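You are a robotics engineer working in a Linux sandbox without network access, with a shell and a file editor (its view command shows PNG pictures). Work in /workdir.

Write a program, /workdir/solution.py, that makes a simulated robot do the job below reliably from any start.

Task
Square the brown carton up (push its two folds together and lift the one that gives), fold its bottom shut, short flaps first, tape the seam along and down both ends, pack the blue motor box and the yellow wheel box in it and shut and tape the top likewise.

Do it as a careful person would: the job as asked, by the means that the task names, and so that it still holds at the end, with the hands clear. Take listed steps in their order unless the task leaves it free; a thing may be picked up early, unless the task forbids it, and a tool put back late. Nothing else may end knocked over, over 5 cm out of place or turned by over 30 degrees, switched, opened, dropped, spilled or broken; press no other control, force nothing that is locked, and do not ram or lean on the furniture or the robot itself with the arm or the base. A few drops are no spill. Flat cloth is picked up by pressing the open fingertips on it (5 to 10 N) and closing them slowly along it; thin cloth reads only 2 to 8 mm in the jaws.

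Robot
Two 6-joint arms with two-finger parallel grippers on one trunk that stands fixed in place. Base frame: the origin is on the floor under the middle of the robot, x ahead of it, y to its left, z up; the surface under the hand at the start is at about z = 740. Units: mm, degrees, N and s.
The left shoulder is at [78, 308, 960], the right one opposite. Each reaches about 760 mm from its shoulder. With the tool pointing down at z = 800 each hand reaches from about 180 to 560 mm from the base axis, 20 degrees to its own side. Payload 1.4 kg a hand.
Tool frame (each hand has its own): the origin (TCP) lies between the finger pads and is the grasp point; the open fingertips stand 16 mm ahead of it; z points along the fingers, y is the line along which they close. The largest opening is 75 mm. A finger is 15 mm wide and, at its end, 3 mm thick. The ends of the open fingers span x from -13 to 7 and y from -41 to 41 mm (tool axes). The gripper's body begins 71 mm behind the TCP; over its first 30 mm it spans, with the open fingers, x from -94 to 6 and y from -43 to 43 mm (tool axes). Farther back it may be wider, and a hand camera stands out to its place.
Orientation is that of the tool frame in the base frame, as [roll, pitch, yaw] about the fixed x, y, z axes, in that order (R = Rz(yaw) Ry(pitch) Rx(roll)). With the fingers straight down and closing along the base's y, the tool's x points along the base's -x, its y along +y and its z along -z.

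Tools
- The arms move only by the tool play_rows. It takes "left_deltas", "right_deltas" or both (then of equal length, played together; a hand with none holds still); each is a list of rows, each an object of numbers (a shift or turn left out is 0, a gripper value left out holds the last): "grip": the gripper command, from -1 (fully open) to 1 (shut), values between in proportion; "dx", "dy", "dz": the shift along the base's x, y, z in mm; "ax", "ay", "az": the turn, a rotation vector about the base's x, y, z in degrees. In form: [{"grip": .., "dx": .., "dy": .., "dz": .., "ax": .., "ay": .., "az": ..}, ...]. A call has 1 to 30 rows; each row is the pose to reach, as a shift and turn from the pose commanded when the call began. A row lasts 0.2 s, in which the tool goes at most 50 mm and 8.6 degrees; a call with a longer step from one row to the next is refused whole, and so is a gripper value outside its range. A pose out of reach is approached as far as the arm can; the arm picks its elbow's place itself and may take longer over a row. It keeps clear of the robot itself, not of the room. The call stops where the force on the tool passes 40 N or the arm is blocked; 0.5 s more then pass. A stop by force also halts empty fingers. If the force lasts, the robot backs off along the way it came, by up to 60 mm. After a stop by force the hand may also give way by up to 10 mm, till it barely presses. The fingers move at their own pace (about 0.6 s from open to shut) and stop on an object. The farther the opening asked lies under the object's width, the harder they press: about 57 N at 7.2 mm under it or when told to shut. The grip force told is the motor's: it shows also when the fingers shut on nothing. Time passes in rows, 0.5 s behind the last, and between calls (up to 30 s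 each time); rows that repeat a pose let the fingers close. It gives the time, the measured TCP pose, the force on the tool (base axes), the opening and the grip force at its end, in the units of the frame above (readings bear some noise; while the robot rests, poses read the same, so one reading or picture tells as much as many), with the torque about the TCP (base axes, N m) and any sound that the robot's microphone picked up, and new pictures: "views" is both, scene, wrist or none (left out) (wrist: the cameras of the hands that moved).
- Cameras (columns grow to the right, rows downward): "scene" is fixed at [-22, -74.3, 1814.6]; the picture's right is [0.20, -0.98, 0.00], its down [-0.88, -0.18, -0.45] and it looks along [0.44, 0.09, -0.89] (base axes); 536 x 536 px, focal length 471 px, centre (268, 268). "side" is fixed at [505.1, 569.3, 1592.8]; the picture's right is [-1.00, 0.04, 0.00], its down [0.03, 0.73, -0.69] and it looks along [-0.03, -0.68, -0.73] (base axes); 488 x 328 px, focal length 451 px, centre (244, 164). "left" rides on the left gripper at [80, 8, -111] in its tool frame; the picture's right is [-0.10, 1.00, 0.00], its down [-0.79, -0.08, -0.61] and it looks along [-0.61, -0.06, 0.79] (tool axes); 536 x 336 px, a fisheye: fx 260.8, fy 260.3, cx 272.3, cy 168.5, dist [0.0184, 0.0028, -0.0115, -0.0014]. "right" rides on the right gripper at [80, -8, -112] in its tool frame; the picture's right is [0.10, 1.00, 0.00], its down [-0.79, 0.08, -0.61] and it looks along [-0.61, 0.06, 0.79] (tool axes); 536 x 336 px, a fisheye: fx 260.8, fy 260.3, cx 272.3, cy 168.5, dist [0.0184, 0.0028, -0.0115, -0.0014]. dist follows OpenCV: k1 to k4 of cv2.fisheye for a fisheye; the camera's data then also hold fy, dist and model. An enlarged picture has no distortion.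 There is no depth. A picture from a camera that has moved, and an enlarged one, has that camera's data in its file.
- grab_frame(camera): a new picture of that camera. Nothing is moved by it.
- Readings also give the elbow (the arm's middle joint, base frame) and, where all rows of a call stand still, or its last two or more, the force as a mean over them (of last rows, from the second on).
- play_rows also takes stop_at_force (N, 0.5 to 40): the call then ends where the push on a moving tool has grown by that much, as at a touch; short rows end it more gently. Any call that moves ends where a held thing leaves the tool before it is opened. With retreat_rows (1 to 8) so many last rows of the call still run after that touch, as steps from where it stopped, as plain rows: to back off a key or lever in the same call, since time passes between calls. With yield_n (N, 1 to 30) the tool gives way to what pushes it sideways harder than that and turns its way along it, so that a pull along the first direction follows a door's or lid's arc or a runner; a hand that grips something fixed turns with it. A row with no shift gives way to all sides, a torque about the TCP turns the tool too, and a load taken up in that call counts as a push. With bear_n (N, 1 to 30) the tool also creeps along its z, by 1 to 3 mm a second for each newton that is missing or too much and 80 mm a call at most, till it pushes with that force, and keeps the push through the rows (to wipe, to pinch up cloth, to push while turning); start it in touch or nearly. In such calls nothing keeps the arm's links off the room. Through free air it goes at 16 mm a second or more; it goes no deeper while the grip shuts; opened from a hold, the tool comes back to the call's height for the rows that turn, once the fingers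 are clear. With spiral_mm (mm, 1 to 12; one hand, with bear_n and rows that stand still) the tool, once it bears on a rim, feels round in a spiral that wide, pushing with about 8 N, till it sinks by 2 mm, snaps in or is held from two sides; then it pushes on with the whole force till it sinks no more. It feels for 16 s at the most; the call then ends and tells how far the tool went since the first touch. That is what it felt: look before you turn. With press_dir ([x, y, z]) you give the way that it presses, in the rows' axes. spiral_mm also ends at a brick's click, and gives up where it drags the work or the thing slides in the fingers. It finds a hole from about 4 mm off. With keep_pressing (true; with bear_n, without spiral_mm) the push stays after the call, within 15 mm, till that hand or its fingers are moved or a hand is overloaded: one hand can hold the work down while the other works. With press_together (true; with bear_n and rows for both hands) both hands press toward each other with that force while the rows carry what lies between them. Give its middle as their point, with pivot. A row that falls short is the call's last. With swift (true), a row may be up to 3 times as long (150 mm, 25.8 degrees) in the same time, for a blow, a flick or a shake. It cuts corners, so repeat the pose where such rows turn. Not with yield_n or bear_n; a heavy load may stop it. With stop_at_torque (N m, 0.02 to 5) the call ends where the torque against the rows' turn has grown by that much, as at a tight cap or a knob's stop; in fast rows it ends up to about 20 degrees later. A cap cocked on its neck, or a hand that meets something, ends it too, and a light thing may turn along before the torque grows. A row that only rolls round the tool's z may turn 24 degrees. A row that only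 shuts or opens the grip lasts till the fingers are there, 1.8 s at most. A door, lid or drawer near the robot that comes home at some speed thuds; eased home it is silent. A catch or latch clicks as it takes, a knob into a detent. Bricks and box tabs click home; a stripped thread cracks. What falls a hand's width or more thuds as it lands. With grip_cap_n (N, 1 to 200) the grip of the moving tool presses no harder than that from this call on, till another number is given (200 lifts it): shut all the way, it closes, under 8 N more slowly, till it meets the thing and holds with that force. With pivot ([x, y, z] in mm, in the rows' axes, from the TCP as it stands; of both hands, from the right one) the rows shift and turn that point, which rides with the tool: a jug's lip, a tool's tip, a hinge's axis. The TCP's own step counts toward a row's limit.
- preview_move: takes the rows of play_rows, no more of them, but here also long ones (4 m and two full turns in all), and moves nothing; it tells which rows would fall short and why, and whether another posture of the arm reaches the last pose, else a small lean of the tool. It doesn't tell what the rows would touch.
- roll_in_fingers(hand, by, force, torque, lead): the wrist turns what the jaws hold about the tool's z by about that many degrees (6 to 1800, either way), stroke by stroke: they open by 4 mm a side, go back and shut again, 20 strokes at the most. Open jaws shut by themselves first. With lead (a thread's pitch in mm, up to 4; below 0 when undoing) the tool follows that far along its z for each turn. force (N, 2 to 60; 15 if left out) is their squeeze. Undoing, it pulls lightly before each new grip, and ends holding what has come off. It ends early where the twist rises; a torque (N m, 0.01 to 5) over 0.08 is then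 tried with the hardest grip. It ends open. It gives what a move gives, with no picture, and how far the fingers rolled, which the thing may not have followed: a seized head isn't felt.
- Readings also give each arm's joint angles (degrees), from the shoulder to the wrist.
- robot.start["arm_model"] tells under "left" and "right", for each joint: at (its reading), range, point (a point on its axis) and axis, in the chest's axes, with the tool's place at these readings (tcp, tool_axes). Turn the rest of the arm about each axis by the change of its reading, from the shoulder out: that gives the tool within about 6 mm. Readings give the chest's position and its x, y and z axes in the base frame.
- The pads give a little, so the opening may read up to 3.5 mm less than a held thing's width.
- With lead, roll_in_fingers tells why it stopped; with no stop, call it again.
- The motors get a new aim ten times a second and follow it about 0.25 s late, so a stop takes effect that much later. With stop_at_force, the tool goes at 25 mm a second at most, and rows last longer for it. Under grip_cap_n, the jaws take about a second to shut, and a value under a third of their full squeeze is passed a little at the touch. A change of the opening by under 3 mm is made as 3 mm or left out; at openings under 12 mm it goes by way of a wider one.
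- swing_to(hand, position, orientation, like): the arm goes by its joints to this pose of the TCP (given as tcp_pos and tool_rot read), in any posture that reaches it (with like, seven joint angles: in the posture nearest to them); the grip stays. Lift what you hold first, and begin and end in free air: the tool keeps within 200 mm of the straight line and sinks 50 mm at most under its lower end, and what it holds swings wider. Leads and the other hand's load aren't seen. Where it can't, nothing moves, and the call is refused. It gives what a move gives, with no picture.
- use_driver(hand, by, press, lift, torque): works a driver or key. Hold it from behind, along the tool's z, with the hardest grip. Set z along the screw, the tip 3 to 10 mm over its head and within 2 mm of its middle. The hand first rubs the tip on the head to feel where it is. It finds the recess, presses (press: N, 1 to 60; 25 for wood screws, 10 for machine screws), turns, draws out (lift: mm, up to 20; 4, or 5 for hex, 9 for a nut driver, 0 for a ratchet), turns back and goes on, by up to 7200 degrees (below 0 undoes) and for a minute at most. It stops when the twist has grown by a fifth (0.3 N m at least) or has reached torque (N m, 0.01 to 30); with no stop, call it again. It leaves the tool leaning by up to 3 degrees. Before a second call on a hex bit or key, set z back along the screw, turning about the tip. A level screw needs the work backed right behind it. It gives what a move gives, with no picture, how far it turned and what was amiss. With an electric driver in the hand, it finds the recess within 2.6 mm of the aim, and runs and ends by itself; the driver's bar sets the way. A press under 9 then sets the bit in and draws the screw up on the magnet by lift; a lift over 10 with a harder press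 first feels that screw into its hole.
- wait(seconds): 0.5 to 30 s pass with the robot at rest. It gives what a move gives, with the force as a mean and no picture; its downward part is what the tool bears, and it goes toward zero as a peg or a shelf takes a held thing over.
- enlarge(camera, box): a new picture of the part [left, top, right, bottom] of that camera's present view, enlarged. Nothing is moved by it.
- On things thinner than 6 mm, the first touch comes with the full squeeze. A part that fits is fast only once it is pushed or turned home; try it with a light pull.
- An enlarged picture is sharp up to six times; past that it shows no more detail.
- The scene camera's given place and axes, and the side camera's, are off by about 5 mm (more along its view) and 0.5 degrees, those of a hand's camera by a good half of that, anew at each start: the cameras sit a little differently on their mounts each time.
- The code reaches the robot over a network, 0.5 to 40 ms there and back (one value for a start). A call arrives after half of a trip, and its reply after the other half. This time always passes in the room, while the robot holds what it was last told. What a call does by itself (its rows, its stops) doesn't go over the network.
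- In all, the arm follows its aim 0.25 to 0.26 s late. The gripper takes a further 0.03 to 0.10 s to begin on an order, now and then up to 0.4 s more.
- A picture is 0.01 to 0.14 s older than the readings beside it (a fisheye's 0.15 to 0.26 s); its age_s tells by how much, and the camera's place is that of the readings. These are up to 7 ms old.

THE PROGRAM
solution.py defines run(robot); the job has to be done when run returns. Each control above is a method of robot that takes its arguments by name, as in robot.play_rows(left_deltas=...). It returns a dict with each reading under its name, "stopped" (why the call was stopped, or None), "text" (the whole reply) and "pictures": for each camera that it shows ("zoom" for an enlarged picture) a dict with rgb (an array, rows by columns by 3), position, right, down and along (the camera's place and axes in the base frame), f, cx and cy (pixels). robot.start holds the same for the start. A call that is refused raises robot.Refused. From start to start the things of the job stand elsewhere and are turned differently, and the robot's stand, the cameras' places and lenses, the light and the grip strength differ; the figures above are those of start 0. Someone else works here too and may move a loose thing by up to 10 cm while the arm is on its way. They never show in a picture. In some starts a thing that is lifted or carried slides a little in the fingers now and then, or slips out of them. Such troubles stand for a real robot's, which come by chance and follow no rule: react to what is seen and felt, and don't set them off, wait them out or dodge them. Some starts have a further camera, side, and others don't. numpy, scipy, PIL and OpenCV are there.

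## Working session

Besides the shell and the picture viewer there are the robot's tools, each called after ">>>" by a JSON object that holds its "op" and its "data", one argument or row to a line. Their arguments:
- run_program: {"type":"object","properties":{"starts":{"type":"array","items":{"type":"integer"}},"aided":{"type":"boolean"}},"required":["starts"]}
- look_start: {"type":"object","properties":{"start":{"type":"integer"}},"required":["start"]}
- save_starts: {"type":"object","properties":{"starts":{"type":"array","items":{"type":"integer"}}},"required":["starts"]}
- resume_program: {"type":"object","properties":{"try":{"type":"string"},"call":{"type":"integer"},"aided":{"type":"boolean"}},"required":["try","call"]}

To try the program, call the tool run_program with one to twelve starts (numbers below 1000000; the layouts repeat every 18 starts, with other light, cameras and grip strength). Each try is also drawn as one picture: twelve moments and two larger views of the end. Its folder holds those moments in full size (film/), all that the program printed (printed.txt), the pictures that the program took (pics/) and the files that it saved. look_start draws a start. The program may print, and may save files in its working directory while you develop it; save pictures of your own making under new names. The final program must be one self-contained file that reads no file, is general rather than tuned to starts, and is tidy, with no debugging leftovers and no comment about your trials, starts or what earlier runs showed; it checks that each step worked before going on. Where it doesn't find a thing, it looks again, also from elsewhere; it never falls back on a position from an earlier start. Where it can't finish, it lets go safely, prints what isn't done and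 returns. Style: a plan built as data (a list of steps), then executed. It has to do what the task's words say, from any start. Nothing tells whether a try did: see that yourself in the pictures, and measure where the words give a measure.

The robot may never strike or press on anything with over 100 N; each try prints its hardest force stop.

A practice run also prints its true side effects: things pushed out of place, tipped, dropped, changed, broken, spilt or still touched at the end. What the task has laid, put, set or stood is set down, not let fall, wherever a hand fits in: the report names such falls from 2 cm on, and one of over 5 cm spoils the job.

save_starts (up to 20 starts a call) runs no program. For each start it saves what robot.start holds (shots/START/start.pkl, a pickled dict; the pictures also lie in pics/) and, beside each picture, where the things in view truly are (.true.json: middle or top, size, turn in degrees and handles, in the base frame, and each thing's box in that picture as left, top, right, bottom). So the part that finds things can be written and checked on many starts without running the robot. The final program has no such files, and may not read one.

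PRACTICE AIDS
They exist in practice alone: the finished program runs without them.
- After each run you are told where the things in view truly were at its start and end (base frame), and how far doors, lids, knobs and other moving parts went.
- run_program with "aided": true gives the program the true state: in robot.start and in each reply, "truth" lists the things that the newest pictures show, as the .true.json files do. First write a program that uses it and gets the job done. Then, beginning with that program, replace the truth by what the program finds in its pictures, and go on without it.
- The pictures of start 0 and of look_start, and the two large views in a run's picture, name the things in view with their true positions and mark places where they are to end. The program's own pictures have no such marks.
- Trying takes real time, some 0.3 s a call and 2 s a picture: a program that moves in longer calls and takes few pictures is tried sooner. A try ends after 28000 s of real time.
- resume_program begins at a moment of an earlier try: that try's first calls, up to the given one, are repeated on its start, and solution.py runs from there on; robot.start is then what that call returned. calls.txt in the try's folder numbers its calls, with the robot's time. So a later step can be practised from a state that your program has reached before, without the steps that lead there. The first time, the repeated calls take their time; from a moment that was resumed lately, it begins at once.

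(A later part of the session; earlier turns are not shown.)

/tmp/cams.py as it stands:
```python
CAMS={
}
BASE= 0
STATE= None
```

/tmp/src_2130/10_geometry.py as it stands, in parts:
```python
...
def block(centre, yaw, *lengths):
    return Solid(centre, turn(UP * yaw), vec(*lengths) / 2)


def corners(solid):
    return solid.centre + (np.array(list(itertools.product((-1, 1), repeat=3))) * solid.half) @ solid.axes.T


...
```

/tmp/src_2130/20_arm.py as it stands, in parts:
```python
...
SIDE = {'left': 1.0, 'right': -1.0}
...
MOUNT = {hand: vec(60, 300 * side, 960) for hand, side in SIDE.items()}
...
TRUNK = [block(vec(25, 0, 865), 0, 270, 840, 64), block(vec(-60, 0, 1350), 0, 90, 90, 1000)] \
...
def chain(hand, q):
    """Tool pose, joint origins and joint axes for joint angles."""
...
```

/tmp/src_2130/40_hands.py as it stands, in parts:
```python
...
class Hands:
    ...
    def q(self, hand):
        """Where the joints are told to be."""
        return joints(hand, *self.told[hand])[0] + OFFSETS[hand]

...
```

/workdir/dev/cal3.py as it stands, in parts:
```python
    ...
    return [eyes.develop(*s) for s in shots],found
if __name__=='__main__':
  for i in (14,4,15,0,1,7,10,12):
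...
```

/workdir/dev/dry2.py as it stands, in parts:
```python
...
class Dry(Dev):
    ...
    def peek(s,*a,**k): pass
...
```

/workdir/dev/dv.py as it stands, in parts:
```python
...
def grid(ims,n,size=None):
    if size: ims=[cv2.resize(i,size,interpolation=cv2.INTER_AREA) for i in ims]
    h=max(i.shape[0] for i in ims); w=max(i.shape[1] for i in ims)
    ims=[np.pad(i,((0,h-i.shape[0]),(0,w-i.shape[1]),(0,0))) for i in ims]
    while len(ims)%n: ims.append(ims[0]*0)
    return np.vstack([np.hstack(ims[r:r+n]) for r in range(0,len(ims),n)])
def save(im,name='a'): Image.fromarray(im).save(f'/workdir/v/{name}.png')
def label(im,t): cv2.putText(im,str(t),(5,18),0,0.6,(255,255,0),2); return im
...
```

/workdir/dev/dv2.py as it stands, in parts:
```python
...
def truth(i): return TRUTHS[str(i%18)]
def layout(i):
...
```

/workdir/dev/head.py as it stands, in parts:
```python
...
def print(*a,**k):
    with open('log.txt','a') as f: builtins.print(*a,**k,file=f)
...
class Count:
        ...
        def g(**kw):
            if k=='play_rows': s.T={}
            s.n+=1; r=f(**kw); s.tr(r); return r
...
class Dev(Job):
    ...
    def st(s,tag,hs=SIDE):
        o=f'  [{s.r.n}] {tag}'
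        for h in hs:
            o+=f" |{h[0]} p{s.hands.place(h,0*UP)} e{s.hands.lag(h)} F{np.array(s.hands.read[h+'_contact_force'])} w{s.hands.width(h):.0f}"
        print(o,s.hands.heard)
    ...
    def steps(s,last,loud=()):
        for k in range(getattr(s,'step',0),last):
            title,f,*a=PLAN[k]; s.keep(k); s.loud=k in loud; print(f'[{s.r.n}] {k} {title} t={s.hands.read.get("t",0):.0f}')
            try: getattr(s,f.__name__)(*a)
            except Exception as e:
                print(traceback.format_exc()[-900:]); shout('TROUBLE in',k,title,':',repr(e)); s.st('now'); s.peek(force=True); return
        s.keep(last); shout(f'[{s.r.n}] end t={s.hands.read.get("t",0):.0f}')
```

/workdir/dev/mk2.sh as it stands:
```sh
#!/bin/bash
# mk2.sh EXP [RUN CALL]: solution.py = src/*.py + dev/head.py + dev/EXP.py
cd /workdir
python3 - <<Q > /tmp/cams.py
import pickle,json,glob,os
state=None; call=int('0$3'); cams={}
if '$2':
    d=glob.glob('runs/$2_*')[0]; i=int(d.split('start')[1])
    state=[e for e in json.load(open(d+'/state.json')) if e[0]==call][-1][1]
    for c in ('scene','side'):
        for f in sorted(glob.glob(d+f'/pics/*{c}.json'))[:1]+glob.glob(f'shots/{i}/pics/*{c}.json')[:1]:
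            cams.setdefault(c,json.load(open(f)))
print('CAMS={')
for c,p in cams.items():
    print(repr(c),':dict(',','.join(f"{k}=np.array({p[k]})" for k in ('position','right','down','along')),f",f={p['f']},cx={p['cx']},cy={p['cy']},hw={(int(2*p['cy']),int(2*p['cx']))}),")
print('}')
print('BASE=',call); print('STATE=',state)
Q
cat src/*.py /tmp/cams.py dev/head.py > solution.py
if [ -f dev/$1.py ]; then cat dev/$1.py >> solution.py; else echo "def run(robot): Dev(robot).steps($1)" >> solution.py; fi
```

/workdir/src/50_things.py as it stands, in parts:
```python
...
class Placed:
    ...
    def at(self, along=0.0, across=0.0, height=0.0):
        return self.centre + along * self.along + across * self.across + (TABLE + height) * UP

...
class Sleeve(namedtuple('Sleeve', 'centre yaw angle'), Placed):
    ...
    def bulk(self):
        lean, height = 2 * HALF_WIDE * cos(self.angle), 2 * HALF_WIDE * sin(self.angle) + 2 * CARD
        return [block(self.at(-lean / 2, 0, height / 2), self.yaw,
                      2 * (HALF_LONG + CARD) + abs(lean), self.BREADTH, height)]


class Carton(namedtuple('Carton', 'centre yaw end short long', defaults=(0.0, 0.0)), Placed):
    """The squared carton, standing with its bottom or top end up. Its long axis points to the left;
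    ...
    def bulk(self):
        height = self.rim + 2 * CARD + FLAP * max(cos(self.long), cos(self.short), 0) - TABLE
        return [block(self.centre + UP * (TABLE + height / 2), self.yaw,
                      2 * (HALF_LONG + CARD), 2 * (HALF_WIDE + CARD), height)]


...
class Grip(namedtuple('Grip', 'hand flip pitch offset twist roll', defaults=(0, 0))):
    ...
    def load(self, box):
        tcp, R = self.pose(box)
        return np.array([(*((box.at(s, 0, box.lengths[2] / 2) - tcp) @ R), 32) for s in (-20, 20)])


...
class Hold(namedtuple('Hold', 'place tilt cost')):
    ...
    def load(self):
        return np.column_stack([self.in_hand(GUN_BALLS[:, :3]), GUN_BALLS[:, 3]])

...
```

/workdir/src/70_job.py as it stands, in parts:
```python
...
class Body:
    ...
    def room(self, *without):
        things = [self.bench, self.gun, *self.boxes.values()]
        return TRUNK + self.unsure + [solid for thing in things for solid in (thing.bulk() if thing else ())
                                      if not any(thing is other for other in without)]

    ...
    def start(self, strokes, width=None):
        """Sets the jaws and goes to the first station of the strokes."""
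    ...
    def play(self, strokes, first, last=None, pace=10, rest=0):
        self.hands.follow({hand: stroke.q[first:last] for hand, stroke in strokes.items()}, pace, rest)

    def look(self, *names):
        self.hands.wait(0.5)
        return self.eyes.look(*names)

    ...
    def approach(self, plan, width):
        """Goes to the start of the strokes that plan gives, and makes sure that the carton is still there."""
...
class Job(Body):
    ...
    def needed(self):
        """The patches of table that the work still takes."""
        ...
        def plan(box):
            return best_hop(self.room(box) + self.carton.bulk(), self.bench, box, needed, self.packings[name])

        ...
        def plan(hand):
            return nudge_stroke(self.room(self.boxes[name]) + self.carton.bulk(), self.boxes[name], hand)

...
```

```bash
cd /workdir && cat runs/065_start0/log.txt | cut -c1-220
```

```text
[0] 0 find the table t=0
[5] 1 calibrate the arms and cameras t=4
   sightings [9, 9]
   miss 0.45 [6.3, 4.6, -8.7, -0.9, 0.1, 0.2] [-0.3, 0.6, 0.0, 0.1, -0.0, 0.2] [0.3, 0.3, -0.4, 0.3, 0.1, 0.4]
[64] 2 find the things t=131
  [70] seek carton [ 512. -173.] 45 [2] seen 0.98 share 0.96 ERR [ 1. -2.] 0.6 w -/2 B -/0/-/0 T -/0/-/0 t0
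  [70] seek blue motor box [667. -20.] 139  seen 0.92 share 0.95 ERR [-1.  1.] 1.6
  [70] seek yellow wheel box [590.  81.] 46  seen 0.98 share 0.88 ERR [-2.  0.] -0.8
   gauge 0.2 [-1. -1.  0.] res  [ 2. -1.  0.  1. -1.  1. -1.  0.]
  [70] seek tape gun [ 183. -501.] 333  seen 0.84 share 0.90 ERR [-1.  0.] -0.2
   W [ 480. -100.] 136 -38 O [ 435. -115.] 69
[70] 3 clear the work place t=143
  [76] yellow wheel box [594.  87.] 48  seen 0.99 share 0.94 ERR [4. 6.] 1.2
  [79] lifted |r p[593.  86. 844.] e[-1. -1. -1.] F[-2. -2.  0.] w49 
   hop yellow wheel box ('right', 180, -45, 0, 0, 0) [ 175. -725.] -75
  [87] yellow wheel box [ 176. -733.] -75  seen 1.00 share 0.93 ERR [-0. -9.] -0.1 <<<
  [93] blue motor box [665. -15.] 139  seen 0.95 share 0.89 ERR [-2.  6.] 2.0
  [96] lifted |l p[643.   3. 846.] e[-4.  3. -8.] F[-1.  1. -3.] w52 
   hop blue motor box ('left', 0, -54, 24, 0, 0) [550.  75.] 155
  [103] blue motor box [548.  75.] 154  seen 0.95 share 0.89 ERR [-4.  4.] 1.2
  [109] blue motor box [558.  75.] 156  seen 0.89 share 0.93 ERR [6. 5.] 3.1
  [112] lifted |r p[533.  84. 849.] e[-3. -1. -4.] F[ 5.  7. -4.] w53 
   hop blue motor box ('right', 0, -54, 24, 14, 0) [ 425. -575.] 113
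  [120] blue motor box [ 428. -570.] 122  seen 0.89 share 0.94 ERR [ 3. -2.] -0.3
[121] 4 bring the flat carton within reach t=285
  [125] carton [ 512. -171.] 45 [2] seen 0.98 share 0.96 ERR [1. 0.] 1.1 w -/2 B -/0/0/0 T -/0/0/0 t0
  [138] slide |l p[446. -82. 763.] e[ 3. -2.  7.] F[-4.  4.  7.] w0 |r p[ 500. -321.  767.] e[0. 0. 4.] F[4. 0. 7.] w0 
  [139] slide |l p[447. -82. 763.] e[-1.  1.  5.] F[-8.  7.  7.] w0 |r p[ 500. -322.  767.] e[-2.  0.  4.] F[-4.  1.  7.] w0 
  [140] slide |l p[401. -70. 763.] e[14. -5.  7.] F[ 4. -3.  6.] w0 |r p[ 496. -292.  767.] e[ 1. -8.  5.] F[ 4. -3.  6.] w0 
  [141] slide |l p[346. -59. 764.] e[11. -3.  4.] F[ 4. -3.  3.] w0 |r p[ 488. -257.  767.] e[-0. -8.  4.] F[-2. -3.  4.] w0 
  [142] slide |l p[345. -59. 765.] e[ 9. -2.  4.] F[-0.  3.  3.] w0 |r p[ 488. -257.  767.] e[-1. -8.  4.] F[ 4. -2.  6.] w0 
  [143] slide |l p[345. -59. 764.] e[ 8. -1.  4.] F[-1.  4.  3.] w0 |r p[ 488. -257.  767.] e[-2. -7.  4.] F[ 4. -2.  6.] w0 
  [151] carton [ 439. -115.] 67 [2] seen 0.98 share 0.96 ERR [-3.  2.] 0.8 w -/2 B -/0/0/0 T -/0/-/0 t0
[151] 5 square the carton up t=329
   margins {'l': (15, 2), 'r': (19, 3)}
  [164] table |l p[489.  25. 748.] e[ 2. -5. 15.] F[-2.  5. 15.] w0 |r p[ 342. -374.  769.] e[-1.  1.  6.] F[ 2. -1. 13.] w75 
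   h 9.8 after 10
   span 380.9
  [176] push |l p[484.  19. 749.] e[24. 18.  7.] F[ 9. 20. 20.] w0 |r p[ 360. -320.  846.] e[-17. -33. -19.] F[ -4. -15.   4.] w75 
     x1 [450. -99.] 66 w 25/25 B 0/0/0/0 T 0/0/0/0 t0
  [187] over relief 9 |l p[529. 103. 819.] e[ 3.  7. -3.] F[-3.  3. -0.] w0 |r p[452. -82. 890.] e[-13. -16.  12.] F[ -2. -14.  28.] w75 
     x2 [ 439. -117.] 65 w 135/135 B 0/0/0/0 T 0/0/0/0 t0
  [196] carton [ 437. -116.] 65 [92] seen 0.98 share 0.92 ERR [1. 4.] -0.1 w 93/93 B 0/0/0/0 T -/0/0/0 t0
[196] 6 stand it with its bottom up t=406
  [209] hanging |l p[464.  27. 951.] e[ 3.  2. -3.] F[ 1.  3. -2.] w0 |r p[ 351. -224.  955.] e[ 1. -1. -3.] F[ 0. -5. -2.] w0 
  [218] carton [ 523. -106.] 91 ['bottom', 0, 0] seen 0.99 share 0.88 ERR [0. 1.] -3.0 w 79/79 B 0/0/0/0 T 0/0/1/- t90
[218] 7 fold the short bottom flaps t=452
   shove_strokes
   margins {'r': (-12, 1841)}
Traceback (most recent call last):
  File "solution.py", line 2175, in steps
    try: getattr(s,f.__name__)(*a)
         ~~~~~~~~~~~~~~~~~~~~~^^^^
  File "solution.py", line 1901, in fold_short
    self.bring(square_yaw(self.work), 30)
    ~~~~~~~~~~^^^^^^^^^^^^^^^^^^^^^^^^^^^
  File "solution.py", line 1893, in bring
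    self.play(self.approach(lambda: plan(self.room(), self.carton, goal), 0), 1)
              ~~~~~~~~~~~~~^^^^^^^^^^^^^^^^^^^^^^^^^^^^^^^^^^^^^^^^^^^^^^^^^
  File "solution.py", line 1631, in approach
    self.start(strokes, width)
    ~~~~~~~~~~^^^^^^^^^^^^^^^^
  File "solution.py", line 1570, in start
    raise Trouble('the hands cannot reach there')
<run_path>.Trouble: the hands cannot reach there

TROUBLE in 7 fold the short bottom flaps : Trouble('the hands cannot reach there')
  [218] now |l p[ 275.  282. 1050.] e[0. 0. 1.] F[ 0. -1. -1.] w0 |r p[ 263. -393. 1018.] e[ 2. -0. -0.] F[ 0.  0. -0.] w0 
     x3 [ 524. -106.] 94 w 79/79 B 0/0/0/0 T 0/0/1/- t90
```

View /workdir/runs/065_start0/film.png

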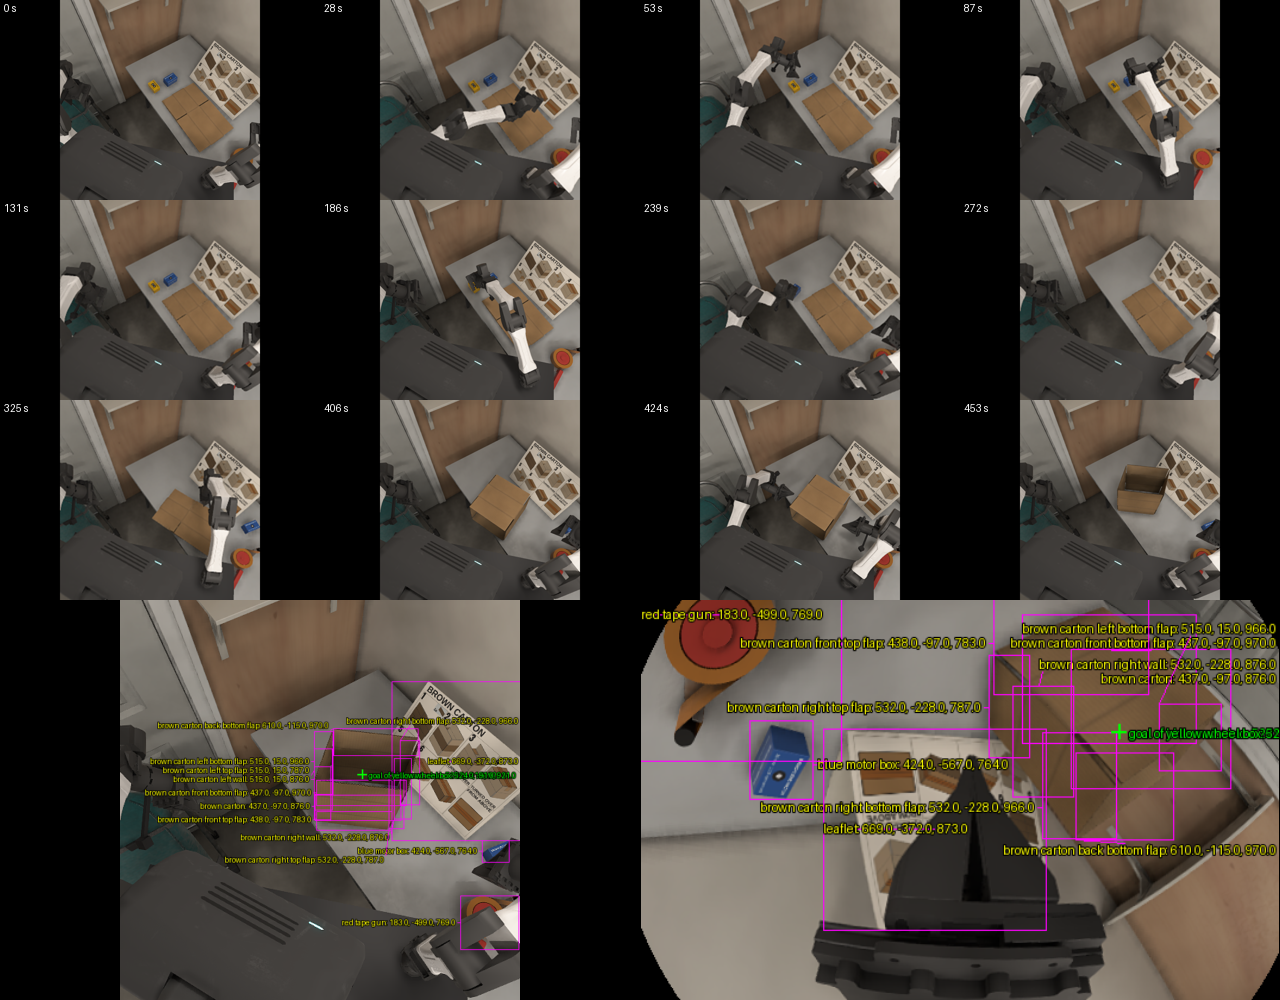

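```bash
cd /workdir && for r in 057_start9 058_start0; do echo $r; (cat runs/$r/log.txt 2>/dev/null || cat runs/$r/printed.txt) | grep -n -A6 -E "stand it|^ +W |turn the carton" | cut -c1-200; done; ls runs/065_start0 runs/065_start0/film; sed -n 195,222p runs/065_start0/calls.txt | cut -c1-200
```

```text
057_start9
20:[56] 4 stand it with its bottom up
21-   margins {'l': (10, 13), 'r': (9, 10)}
22-  [62] hanging |l p[380. 228. 953.] e[-1.  3. -5.] F[-1.  3. -2.] w0 |r p[395. -48. 955.] e[ 1. -2. -3.] F[ 3. -4. -1.] w0 
23-     x8 [291.  78.] 93 w 91/91 B 0/0/0/0 T 2/0/0/-1 90
24-  [69] saw [444. -13.] [86, 0, 0] w 95/95 B 0/0/0/0 T 2/0/0/-
25-[69] 5 fold the short bottom flaps
26-   margins {'l': (2, 27), 'r': (2, 27)}
--
57:[146] 8 turn the carton over
58-   margins {'l': (14, 3), 'r': (11, 8)}
59-  [154] saw [452. -29.] [89, 93, 90] w 87/87 B 92/92/90/90 T 2/0/0/-
60-   margins {'l': (11, 8), 'r': (11, 6)}
61-  [165] saw [438. -12.] [86, 2, 0] w 87/87 B 90/-/-/90 T 2/1/0/1
62-[165] 9 pack the blue motor box
63-   margins {'l': (5, 24)}
058_start0
2:   W [495. -85.] 135 O [ 465. -100.] 75
3-[3] 1 clear the work place
4-   hop yellow wheel box ('right', 0, -45, 0, 0, 0) [ 425. -575.] 113
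5-   hop blue motor box ('left', 180, -54, 0, 0, -14) [550.  75.] -25
6-   hop blue motor box ('right', 180, -54, 0, 0, -14) [ 250. -700.] -35
7-  box off [8. 2. 0.] 2 0
8-[40] 2 bring the flat carton within reach
--
15:[91] 4 stand it with its bottom up
16-  [102] saw [488. -82.] [80, 0, 0] w 89/89 B 0/0/0/- T 0/0/-/-
17-[102] 5 fold the short bottom flaps
18-  [113] saw [488. -81.] [81, 92, 0] w 89/89 B 89/94/0/- T 0/-/-/-
19-[113] 6 fold the long bottom flaps
20-  [121] saw [491. -82.] [134, 90, 0] w 91/- B 89/-/0/0 T 0/-/1/-
21-  [131] saw [491. -82.] [134, 90, 53] w 91/- B 89/-/53/- T 0/-/1/-
--
25:[172] 8 turn the carton over
26-  [180] saw [515. -81.] [80, 93, -1] w 91/91 B 91/93/-/- T 0/-/-/-
27-  [191] saw [488. -84.] [84, 0, 1] w 91/91 B -/-/-/- T 0/0/-/1
28-[191] 9 pack the blue motor box
29-   pack blue motor box ('right', 180, -8, 0, 0, 0)
30-  [206] saw [488. -84.] [84, 0, 1] w 91/91 B -/-/-/- T 0/0/-/1
31-[206] 10 pack the yellow wheel box
runs/065_start0:
calls.txt
film
film.png
log.txt
pics
printed.txt
said.jsonl
shots.jsonl
solution.py
state.json
truth.jsonl
x01.png
x02.png
x03.png

runs/065_start0/film:
00_0s.png
01_28s.png
02_53s.png
03_87s.png
04_131s.png
05_186s.png
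06_239s.png
07_272s.png
08_325s.png
09_406s.png
10_424s.png
11_453s.png
195 406.0 s grab_frame
196 406.1 s grab_frame
197 411.5 s play_rows
198 418.0 s play_rows
199 421.5 s play_rows
200 422.6 s wait
201 422.6 s grab_frame
202 422.6 s grab_frame
203 422.7 s grab_frame
204 423.8 s wait
205 423.8 s grab_frame
206 423.9 s grab_frame
207 423.9 s grab_frame
208 427.9 s play_rows
209 434.5 s play_rows
210 441.0 s play_rows
211 441.7 s play_rows
212 443.9 s play_rows
213 447.4 s play_rows
214 450.9 s play_rows
215 451.9 s wait
216 452.0 s grab_frame
217 452.0 s grab_frame
218 452.1 s grab_frame
219 452.7 s enlarge
```

```bash
cd /workdir && cat > dev/g5.py <<'E'
class D2(Dev):
    def swing(s,plan,end):
        strokes = s.approach(lambda: plan(s.room(), s.carton, s.work), 0)
        for h,k in strokes.items(): print(h,[np.round(chain(h,q).R[:,2],2).tolist() for q in k.q[[3,5,7]]],[np.round(chain(h,q).R[:,0],2).tolist() for q in k.q[[3,5,7]]])
        s.play(strokes, 1, 4, pace=6, rest=2); s.st('pinch'); s.peek()
        s.play(strokes, 4, 6, pace=6, rest=8); s.st('hang'); s.peek(); s.eyes.look('side')
        s.play(strokes, 6, 7, pace=6, rest=2); s.st('over'); s.peek(); s.eyes.look('side')
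        s.play(strokes, 7, 8, pace=6, rest=2); s.st('down'); s.peek(); s.eyes.look('side')
        s.play(strokes, 8, 9, pace=6, rest=2); s.st('off'); s.peek()
        s.play(strokes, -2); s.peek()
def run(robot): D2(robot).steps(7,loud=(6,))
E
bash dev/mk2.sh g5 065 196
```

```text
(no output)
```

>>> {"op": "resume_program", "data": {
  "try": "065_start0",
  "call": 196,
  "aided": true
}}

```text
start 0: the program ran to its end; ended at 446 s after 26 calls; force stops 0; side effects: none; picture: runs/066_start0/film.png
truly, at the start (base frame, mm): brown carton middle [511.0, -171.0, 742.0], turned -136.0 degrees; blue motor box middle [668.0, -21.0, 764.0], turned -43.0 degrees; brown carton inside top [480.0, -139.0, 828.0], turned -136.0 degrees; yellow wheel box middle [592.0, 81.0, 760.0], turned -133.0 degrees; red tape gun middle [183.0, -499.0, 769.0], turned -27.0 degrees; brown carton right wall middle [365.0, -315.0, 745.0], turned to 2.0 degrees (shut 90.0, open 0.0); brown carton right top flap middle [428.0, -379.0, 745.0], turned to -0.0 degrees (shut 90.0, open 0.0); brown carton back wall middle [390.0, -290.0, 752.0], turned to 178.0 degrees (shut 90.0, open 0.0); brown carton right bottom flap middle [302.0, -250.0, 745.0], turned to -0.0 degrees (shut 90.0, open 0.0); brown carton back top flap middle [455.0, -357.0, 752.0], turned to 0.0 degrees (shut 90.0, open 0.0); brown carton back bottom flap middle [324.0, -223.0, 752.0], turned to 0.0 degrees (shut 90.0, open 0.0)
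truly, at the end (base frame, mm): brown carton middle [435.0, -95.0, 876.0], turned -87.0 degrees; blue motor box middle [424.0, -567.0, 764.0], turned -58.0 degrees; brown carton inside top [522.0, -90.0, 921.0], turned -87.0 degrees; yellow wheel box middle [175.0, -722.0, 760.0], turned 105.0 degrees; brown carton left bottom flap middle [514.0, 15.0, 966.0], turned to 0.3 degrees (shut 90.0, open 0.0); brown carton left wall middle [514.0, 16.0, 876.0], turned to 79.2 degrees (shut 90.0, open 0.0); brown carton right bottom flap middle [528.0, -228.0, 966.0], turned to -0.0 degrees (shut 90.0, open 0.0); brown carton right wall middle [529.0, -228.0, 876.0], turned to 79.2 degrees (shut 90.0, open 0.0); brown carton left top flap middle [514.0, 16.0, 787.0], turned to 0.0 degrees (shut 90.0, open 0.0); brown carton right top flap middle [528.0, -228.0, 787.0], turned to -0.1 degrees (shut 90.0, open 0.0); brown carton front bottom flap middle [435.0, -95.0, 970.0], turned to 0.2 degrees (shut 90.0, open 0.0); brown carton back bottom flap middle [608.0, -117.0, 970.0], turned to -0.0 degrees (shut 90.0, open 0.0); brown carton back wall middle [608.0, -117.0, 876.0], turned to 100.8 degrees (shut 90.0, open 0.0); brown carton front top flap middle [436.0, -95.0, 783.0], turned to 1.4 degrees (shut 90.0, open 0.0); leaflet middle [669.0, -372.0, 873.0], turned -132.0 degrees; brown carton back top flap middle [607.0, -117.0, 783.0], turned to 0.9 degrees (shut 90.0, open 0.0)
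truly, parts that move: brown carton right wall turns from 90 (shut) to 0 (open) degrees: 2 at the start, 2 to 135.1 on the way, 79.2 at the end; brown carton right top flap turns from 90 (shut) to 0 (open) degrees: -0 at the start, -0.1 to -0 on the way, -0.1 at the end; brown carton back wall turns from 90 (shut) to 0 (open) degrees: 178 at the start, 45 to 178 on the way, 100.8 at the end; brown carton right bottom flap turns from 90 (shut) to 0 (open) degrees: -0 at the start, -0 to -0 on the way, -0 at the end; brown carton back top flap turns from 90 (shut) to 0 (open) degrees: 0 at the start, 0 to 0.9 on the way, 0.9 at the end; brown carton back bottom flap turns from 90 (shut) to 0 (open) degrees: 0 at the start, 0 to 0 on the way, -0 at the end; brown carton left bottom flap turns from 90 (shut) to 0 (open) degrees: 0 at the start, 0 to 0.4 on the way, 0.3 at the end; brown carton front bottom flap turns from 90 (shut) to 0 (open) degrees: 0 at the start, 0 to 0.2 on the way, 0.2 at the end
[222] end t=446
```

```bash
cd /workdir && cat runs/066_start0/log.txt | cut -c1-260; ls runs/066_start0 runs/066_start0/pics; python3 - <<'E'
exec(open('dev/dv2.py').read())
ims=[np.array(Image.open(f).convert('RGB')) for f in sorted(glob.glob('runs/066_start0/x*.png'))]
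ims=[cv2.resize(i,(400,400)) for i in ims]
side=[cv2.resize(np.array(Image.open(f).convert('RGB')),(400,400)) for f in sorted(glob.glob('runs/066_start0/pics/*side.png'))][-3:]
save(grid(ims+side,3))
E
```

```text
[196] 6 stand it with its bottom up t=406
   margins {'l': (6, 40), 'r': (11, 24)}
left [[-0.28, -0.94, -0.19], [-0.3, -0.93, -0.2], [-0.08, -0.97, -0.21]] [[-0.05, -0.19, 0.98], [-0.33, -0.1, 0.94], [-0.57, -0.13, 0.81]]
right [[0.34, 0.91, -0.23], [0.38, 0.89, -0.24], [0.2, 0.95, -0.23]] [[-0.88, 0.4, 0.27], [-0.87, 0.43, 0.25], [-0.94, 0.26, 0.23]]
  [208] pinch |l p[463.  27. 829.] e[3. 3. 1.] F[4. 3. 0.] w0 |r p[ 350. -224.  830.] e[-1. -1. -3.] F[-1. -5. -3.] w0 
     x1 [ 442. -107.] 65 w 84/84 B 0/0/0/0 T 0/0/0/0 t0
  [210] hang |l p[464.  27. 951.] e[ 3.  3. -3.] F[ 1.  2. -2.] w0 |r p[ 352. -224.  953.] e[ 1. -2. -4.] F[-1. -2. -2.] w0 
     x2 [345. -58.] 68 w 79/79 B 0/0/0/0 T 0/0/0/0 t70
  [213] over |l p[505.  34. 954.] e[ 1.  2. -1.] F[ 4.  3. -2.] w0 |r p[ 455. -235.  955.] e[-0. -3. -3.] F[-4. -0.  0.] w0 
     x3 [411. -78.] 82 w 79/79 B 0/0/0/0 T 0/0/0/0 t69
  [216] down |l p[505.  35. 921.] e[1. 3. 9.] F[-0.  4.  4.] w0 |r p[ 455. -234.  921.] e[ 0. -1.  5.] F[-5.  0.  3.] w0 
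     x4 [407. -78.] 83 w 80/80 B 0/0/0/0 T 0/0/-/0 t72
  [219] off |l p[507.  36. 914.] e[0. 0. 2.] F[ 3.  0. -1.] w0 |r p[ 454. -235.  915.] e[-0.  0.  1.] F[ 3. -2. -2.] w0 
     x5 [435. -95.] 93 w 79/79 B 0/0/0/0 T 0/0/1/0 t90
     x6 [435. -95.] 93 w 79/79 B 0/0/0/0 T 0/0/1/0 t90
[222] end t=446
runs/066_start0:
calls.txt
film
film.png
log.txt
pics
printed.txt
said.jsonl
shots.jsonl
solution.py
state.json
truth.jsonl
x01.png
x02.png
x03.png
x04.png
x05.png
x06.png

runs/066_start0/pics:
233_right.json
233_right.png
239_scene.json
239_scene.png
240_left.json
240_left.png
241_right.json
241_right.png
243_scene.json
243_scene.png
244_left.json
244_left.png
245_right.json
245_right.png
247_zoom.json
247_zoom.png
249_zoom.json
249_zoom.png
250_side.json
250_side.png
252_zoom.json
252_zoom.png
253_side.json
253_side.png
255_zoom.json
255_zoom.png
256_side.json
256_side.png
258_zoom.json
258_zoom.png
260_zoom.json
260_zoom.png
```

View /workdir/v/a.png

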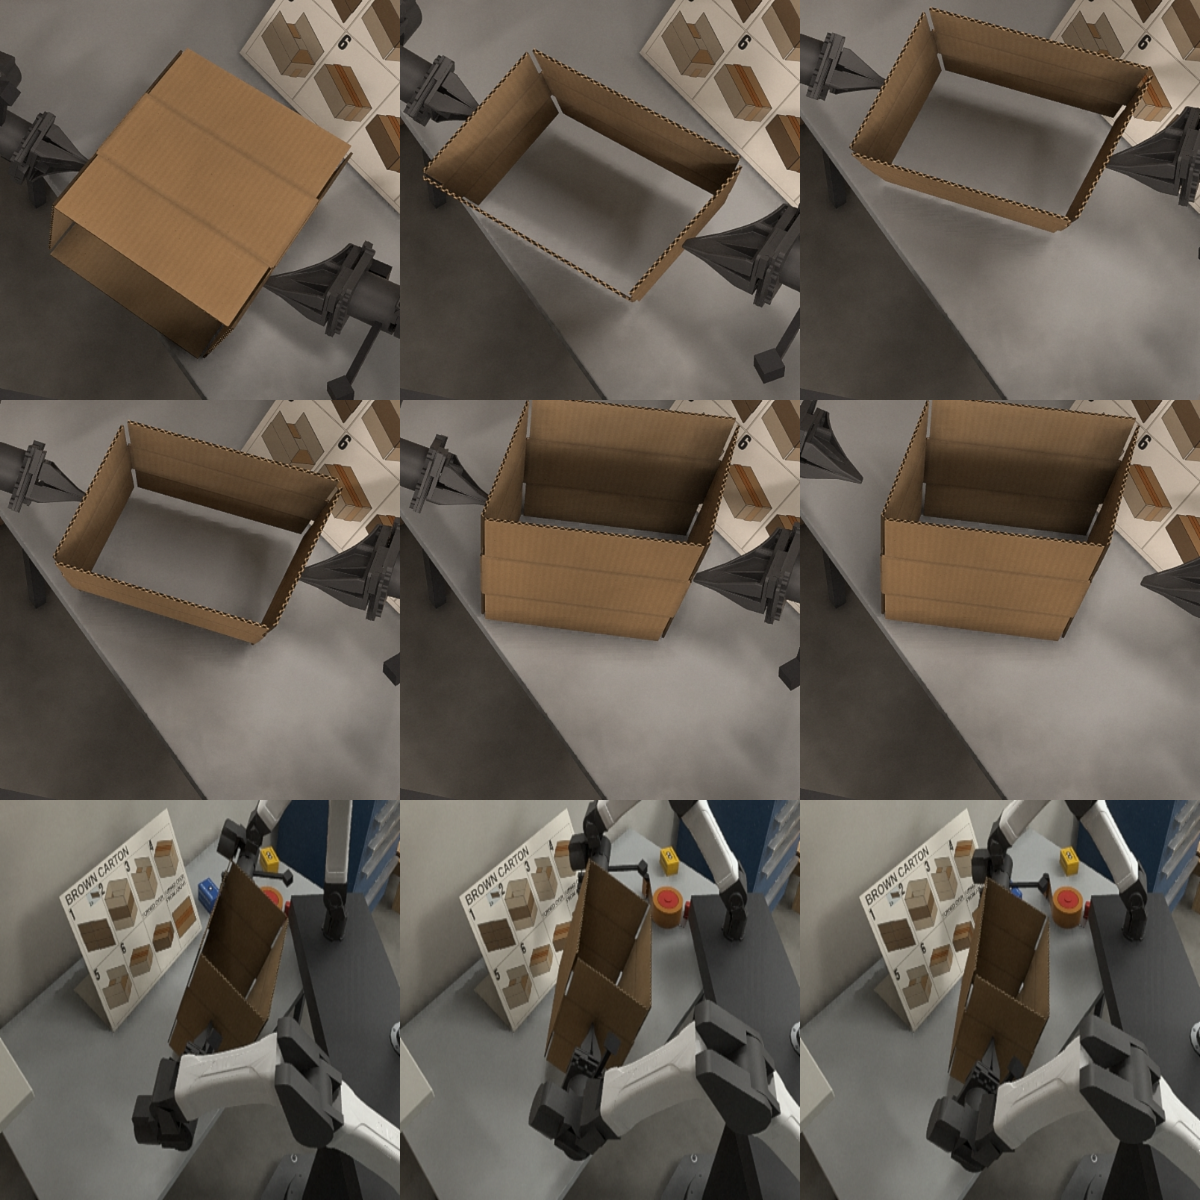

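```bash
cd /workdir && python3 - <<'E'
exec(open('dev/dv2.py').read())
L=[json.loads(l) for l in open('runs/066_start0/truth.jsonl')]
for n,c,T in L:
    if n in(209,211,212,214):
        print(n,c)
        for t in T:
            if 'wall' in t['name'] or t['name']=='brown carton': print('  ',{k:v for k,v in t.items() if k not in('box','shut','open')})
E
```

```text
209 ['zoom']
   {'name': 'brown carton', 'centre': [442.0, -107.0, 742.0], 'size': [240.0, 101.0, 4.0], 'yaw': -115.0, 'tilt': 0, 'foot_top_z': [740.0, 744.0]}
   {'name': 'brown carton right wall', 'centre': [387.0, -224.0, 829.0], 'moves': 'turns', 'axis': [-0.91, 0.43, 0.0], 'pivot': [391.0, -216.0, 744.0], 'now': 84.9, 'shut_open': [90.0, 0.0]}
   {'name': 'brown carton left wall', 'centre': [491.0, -4.0, 829.0], 'moves': 'turns', 'axis': [-0.91, 0.43, 0.0], 'pivot': [487.0, -12.0, 913.0], 'now': 84.9, 'shut_open': [90.0, 0.0]}
   {'name': 'brown carton back wall', 'centre': [436.0, -121.0, 915.0], 'moves': 'turns', 'axis': [-0.91, 0.43, 0.0], 'pivot': [385.0, -229.0, 913.0], 'now': 95.1, 'shut_open': [90.0, 0.0]}
211 ['zoom']
   {'name': 'brown carton', 'centre': [345.0, -58.0, 891.0], 'size': [240.0, 101.0, 4.0], 'yaw': -112.0, 'tilt': 70, 'foot_top_z': [841.0, 941.0]}
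   {'name': 'brown carton right wall', 'centre': [368.0, -215.0, 923.0], 'moves': 'turns', 'axis': [-0.31, 0.14, 0.94], 'pivot': [302.0, -171.0, 894.0], 'now': 79.2, 'shut_open': [90.0, 0.0]}
   {'name': 'brown carton left wall', 'centre': [459.0, 11.0, 918.0], 'moves': 'turns', 'axis': [-0.31, 0.14, 0.94], 'pivot': [526.0, -34.0, 947.0], 'now': 79.2, 'shut_open': [90.0, 0.0]}
   {'name': 'brown carton back wall', 'centre': [483.0, -146.0, 950.0], 'moves': 'turns', 'axis': [-0.31, 0.14, 0.94], 'pivot': [436.0, -257.0, 952.0], 'now': 100.8, 'shut_open': [90.0, 0.0]}
212 ['side']
   {'name': 'brown carton', 'centre': [345.0, -58.0, 891.0], 'size': [240.0, 101.0, 4.0], 'yaw': -112.0, 'tilt': 70, 'foot_top_z': [841.0, 941.0]}
   {'name': 'brown carton right wall', 'centre': [368.0, -215.0, 923.0], 'moves': 'turns', 'axis': [-0.31, 0.14, 0.94], 'pivot': [302.0, -171.0, 894.0], 'now': 79.2, 'shut_open': [90.0, 0.0]}
   {'name': 'brown carton left wall', 'centre': [459.0, 11.0, 918.0], 'moves': 'turns', 'axis': [-0.31, 0.14, 0.94], 'pivot': [526.0, -34.0, 947.0], 'now': 79.2, 'shut_open': [90.0, 0.0]}
   {'name': 'brown carton back wall', 'centre': [483.0, -146.0, 950.0], 'moves': 'turns', 'axis': [-0.31, 0.14, 0.94], 'pivot': [436.0, -257.0, 952.0], 'now': 100.8, 'shut_open': [90.0, 0.0]}
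214 ['zoom']
   {'name': 'brown carton', 'centre': [411.0, -78.0, 892.0], 'size': [240.0, 101.0, 4.0], 'yaw': -98.0, 'tilt': 69, 'foot_top_z': [842.0, 941.0]}
   {'name': 'brown carton right wall', 'centre': [471.0, -224.0, 924.0], 'moves': 'turns', 'axis': [-0.35, 0.06, 0.93], 'pivot': [396.0, -197.0, 894.0], 'now': 79.2, 'shut_open': [90.0, 0.0]}
   {'name': 'brown carton left wall', 'centre': [504.0, 17.0, 921.0], 'moves': 'turns', 'axis': [-0.35, 0.06, 0.93], 'pivot': [579.0, -11.0, 951.0], 'now': 79.2, 'shut_open': [90.0, 0.0]}
   {'name': 'brown carton back wall', 'centre': [564.0, -130.0, 953.0], 'moves': 'turns', 'axis': [-0.35, 0.06, 0.93], 'pivot': [546.0, -248.0, 954.0], 'now': 100.8, 'shut_open': [90.0, 0.0]}
```

```bash
cd /workdir && cat > dev/places.py <<'E'
# caches work/opening per layout -> /tmp/places.pkl ; draws top views
exec(open('/workdir/dev/dv2.py').read())
def survey(i):
    bench,flat,gun,boxes=layout(i)
    class R: start=start(i)
    j=Job(R); j.bench=bench; j.pictures=[None]
    j.withdraw=lambda *a:None; j.look=lambda *a:[]; j.log=lambda *a:None
    j.find=lambda name,th,p:{'carton':flat,'tape gun':gun,**boxes}[name]
    globals().update(find_board=lambda p:(bench.board,1),find_bench=lambda p,b:bench)
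    t=time.time(); j.survey(); j.need=j.needed(); print(i,'%.0f s'%(time.time()-t),j.work,j.tape_yaw,j.hold,j.opening,{k:{g.hand for g,_ in v} for k,v in j.packings.items()},flush=True)
    return {k:v for k,v in j.__dict__.items() if k in('bench','carton','gun','boxes','work','tape_yaw','hold','opening','packings','need','rest')}
def top(P,extra=()):
    im=np.full((400,560,3),255,np.uint8); px=lambda p:np.stack([280-p[...,1]*0.3,360-p[...,0]*0.3],-1)
    def poly(solids,col):
        for s in solids: cv2.polylines(im,[cv2.convexHull(px(corners(s)).astype(np.int32))],True,col,1,cv2.LINE_AA)
    b=P['bench']; poly([block(b.at(),b.yaw,1200,600,1)],(0,0,0)); poly(b.board.bulk(),(120,120,120)); poly(TRUNK,(0,0,0))
    poly(P['need'],(255,210,210)); poly(P['carton'].bulk(),(160,100,0)); poly(P['opening'].bulk(),(0,160,0)); poly(P['gun'].bulk(),(255,0,0))
    poly(Carton(P['work'],P['tape_yaw'],'top').bulk(),(200,0,200))
    for x in [*P['boxes'].values(),*extra]: poly(x.bulk(),(0,0,255) if x.paint=='blue' else (200,170,0))
    for h in SIDE:
        for r in(480,700): cv2.circle(im,tuple(px(MOUNT[h]).astype(int)),int(r*0.3),(170,220,220),1)
    return im
if __name__=='__main__':
    for i in eval(sys.argv[1]): pickle.dump(survey(i),open(f'/tmp/pl{i}.pkl','wb'))
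E
(python3 dev/places.py "range(0,9)" > /tmp/p1.txt 2>&1 & python3 dev/places.py "range(9,18)" > /tmp/p2.txt 2>&1; wait); cat /tmp/p1.txt /tmp/p2.txt | sed 's/ motor box//; s/ wheel box//' | cut -c1-250
cat > /tmp/t.py <<'E'
_s=open('/workdir/dev/places.py').read(); exec(_s[:_s.index("if __name__")])
save(grid([label(top(pickle.load(open(f'/tmp/pl{i}.pkl','rb'))),str(i)) for i in (3,4,9,11,13,15,16,17,0)],3))
E
python3 /tmp/t.py
```

```text
0 37 s [456. -64.   0.] 130.41102974661123 Hold(place=-38, tilt=15, cost=0) Sleeve(centre=array([456., -34.,   0.]), yaw=np.float64(76.87225119590295), angle=2) {'blue': {'right'}, 'yellow': {'right', 'left'}}
1 29 s [ 480. -124.    0.] 134.72845805431547 Hold(place=-38, tilt=15, cost=0) Sleeve(centre=array([ 465., -124.,    0.]), yaw=np.float64(72.5876381994287), angle=2) {'blue': {'right'}, 'yellow': {'right'}}
2 35 s [456. -52.   0.] 131.3664606634298 Hold(place=-38, tilt=15, cost=0) Sleeve(centre=array([531.,  68.,   0.]), yaw=np.float64(89.88883254674582), angle=2) {'blue': {'right'}, 'yellow': {'right', 'left'}}
3 32 s [396. -76.   0.] 131.78451600825179 Hold(place=-80, tilt=29, cost=40) Sleeve(centre=array([366.,  74.,   0.]), yaw=np.float64(95.13121168565986), angle=2) {'blue': {'right'}, 'yellow': {'right', 'left'}}
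4 21 s [ 336. -208.    0.] 118.51554681046434 Hold(place=-80, tilt=29, cost=40) Sleeve(centre=array([ 411., -268.,    0.]), yaw=np.float64(65.46172993882259), angle=2) {'blue': {'right'}, 'yellow': {'right'}}
5 30 s [456. -64.   0.] 130.41102974661123 Hold(place=-38, tilt=15, cost=0) Sleeve(centre=array([441., -49.,   0.]), yaw=np.float64(75.44329362091366), angle=2) {'blue': {'right'}, 'yellow': {'right', 'left'}}
6 22 s [ 504. -136.    0.] 135.52085637450196 Hold(place=-38, tilt=15, cost=0) Sleeve(centre=array([ 489., -151.,    0.]), yaw=np.float64(70.36050362504378), angle=2) {'blue': {'right'}, 'yellow': {'right'}}
7 39 s [456. -52.   0.] 131.3664606634298 Hold(place=-38, tilt=15, cost=0) Sleeve(centre=array([426.,  83.,   0.]), yaw=np.float64(99.81833772943459), angle=2) {'blue': {'right'}, 'yellow': {'right', 'left'}}
8 31 s [456. -64.   0.] 130.41102974661123 Hold(place=-38, tilt=15, cost=0) Sleeve(centre=array([441., -49.,   0.]), yaw=np.float64(75.44329362091366), angle=2) {'blue': {'right'}, 'yellow': {'right', 'left'}}
9 45 s [456. -52.   0.] 131.3664606634298 Hold(place=-38, tilt=15, cost=0) Sleeve(centre=array([426.,  98.,   0.]), yaw=np.float64(97.25178170912069), angle=2) {'blue': {'right'}, 'yellow': {'left', 'right'}}
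10 38 s [444. -16.   0.] 133.54846629371806 Hold(place=-38, tilt=15, cost=0) Sleeve(centre=array([459.,  74.,   0.]), yaw=np.float64(90.80985056338713), angle=2) {'blue': {'left', 'right'}, 'yellow': {'left', 'right'}}
11 34 s [456.  32.   0.] 138.9111283842834 Hold(place=-38, tilt=15, cost=0) Sleeve(centre=array([501., 122.,   0.]), yaw=np.float64(98.87918941125542), angle=2) {'blue': {'left'}, 'yellow': {'left', 'right'}}
12 34 s [444. -16.   0.] 133.54846629371806 Hold(place=-38, tilt=15, cost=0) Sleeve(centre=array([459.,  74.,   0.]), yaw=np.float64(90.80985056338713), angle=2) {'blue': {'left', 'right'}, 'yellow': {'left', 'right'}}
13 34 s [432. -64.   0.] 128.6227556872063 Hold(place=-38, tilt=15, cost=0) Sleeve(centre=array([387.,  86.,   0.]), yaw=np.float64(96.26413930236008), angle=2) {'blue': {'right'}, 'yellow': {'left', 'right'}}
14 31 s [444. -40.   0.] 131.47778651979817 Hold(place=-38, tilt=15, cost=0) Sleeve(centre=array([414.,  50.,   0.]), yaw=np.float64(92.72207967593597), angle=2) {'blue': {'right'}, 'yellow': {'left', 'right'}}
15 32 s [456. -64.   0.] 130.41102974661123 Hold(place=-38, tilt=15, cost=0) Sleeve(centre=array([441., -49.,   0.]), yaw=np.float64(75.44329362091366), angle=2) {'blue': {'right'}, 'yellow': {'left', 'right'}}
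16 26 s [ 468. -112.    0.] 134.72051060945526 Hold(place=-38, tilt=15, cost=0) Sleeve(centre=array([498., -67.,   0.]), yaw=np.float64(74.02585997723345), angle=2) {'blue': {'right'}, 'yellow': {'right'}}
17 37 s [432. -76.   0.] 127.6936083777293 Hold(place=-38, tilt=15, cost=0) Sleeve(centre=array([417.,  59.,   0.]), yaw=np.float64(93.56896867164636), angle=2) {'blue': {'right'}, 'yellow': {'left', 'right'}}
```

View /workdir/v/a.png

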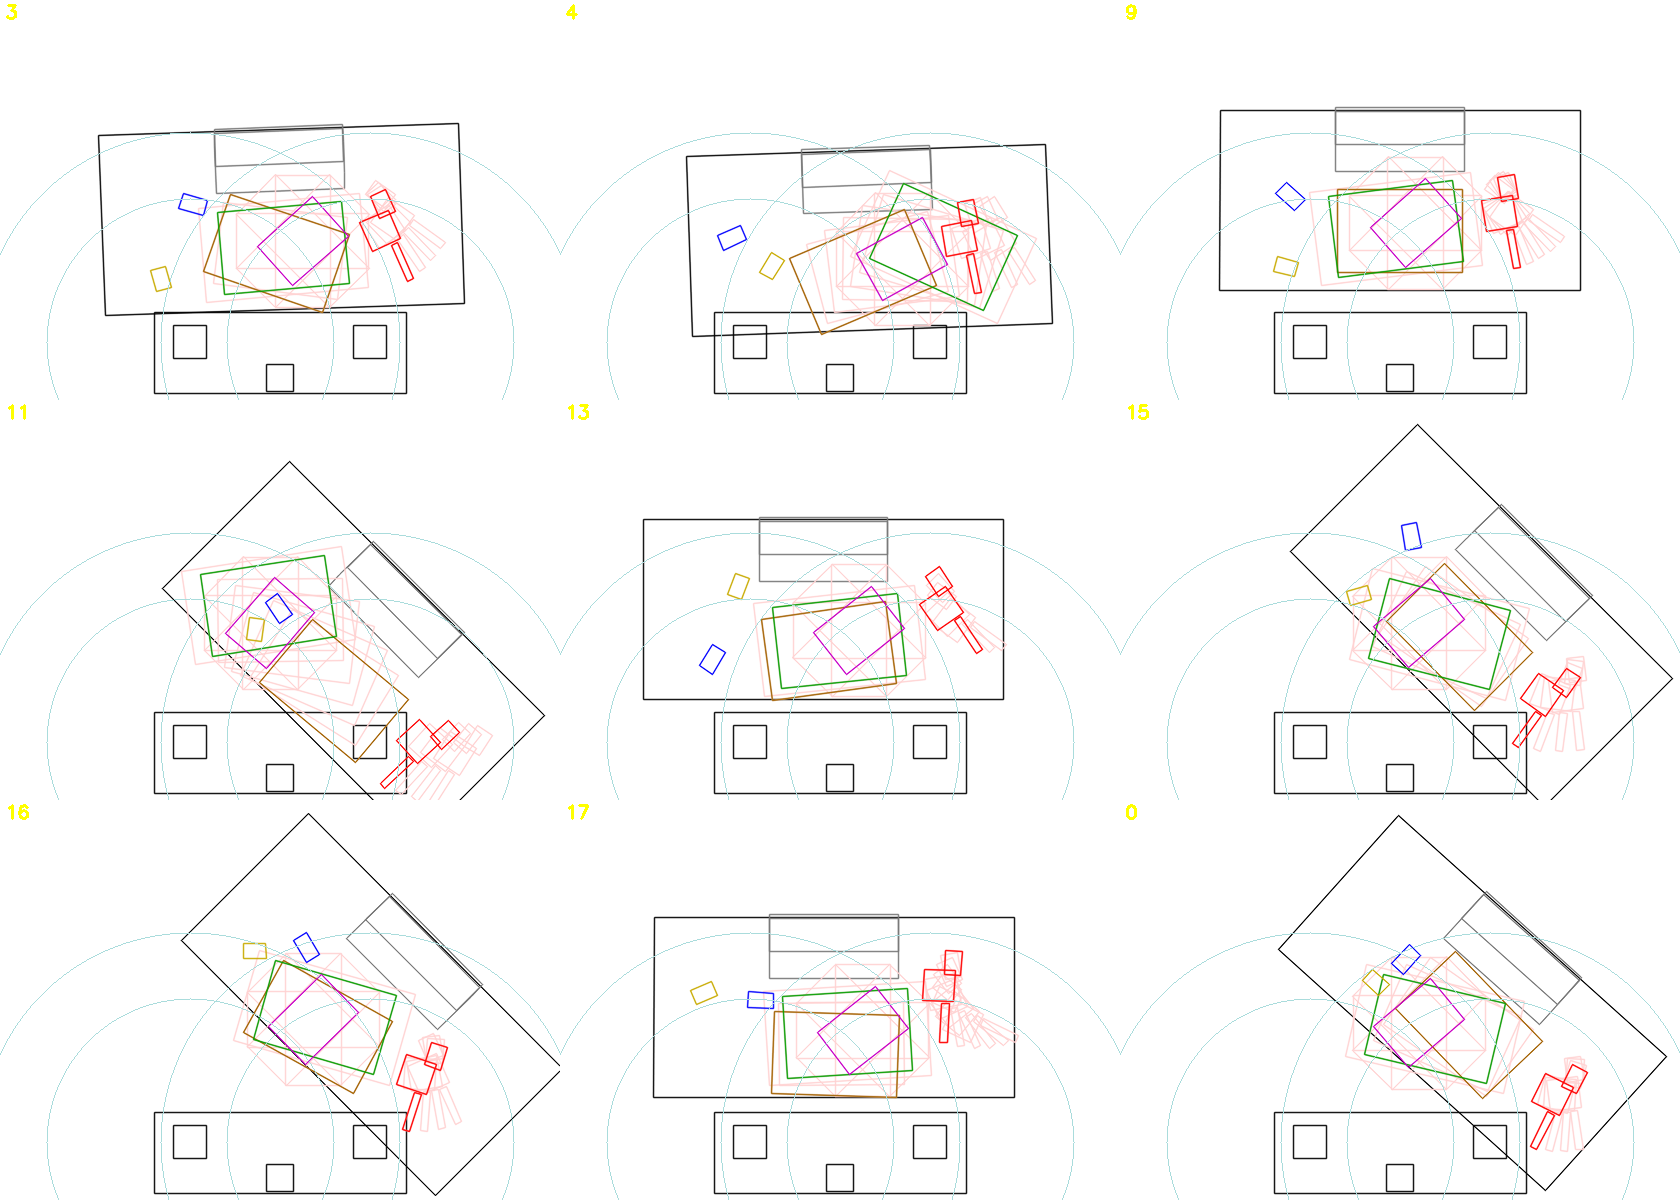

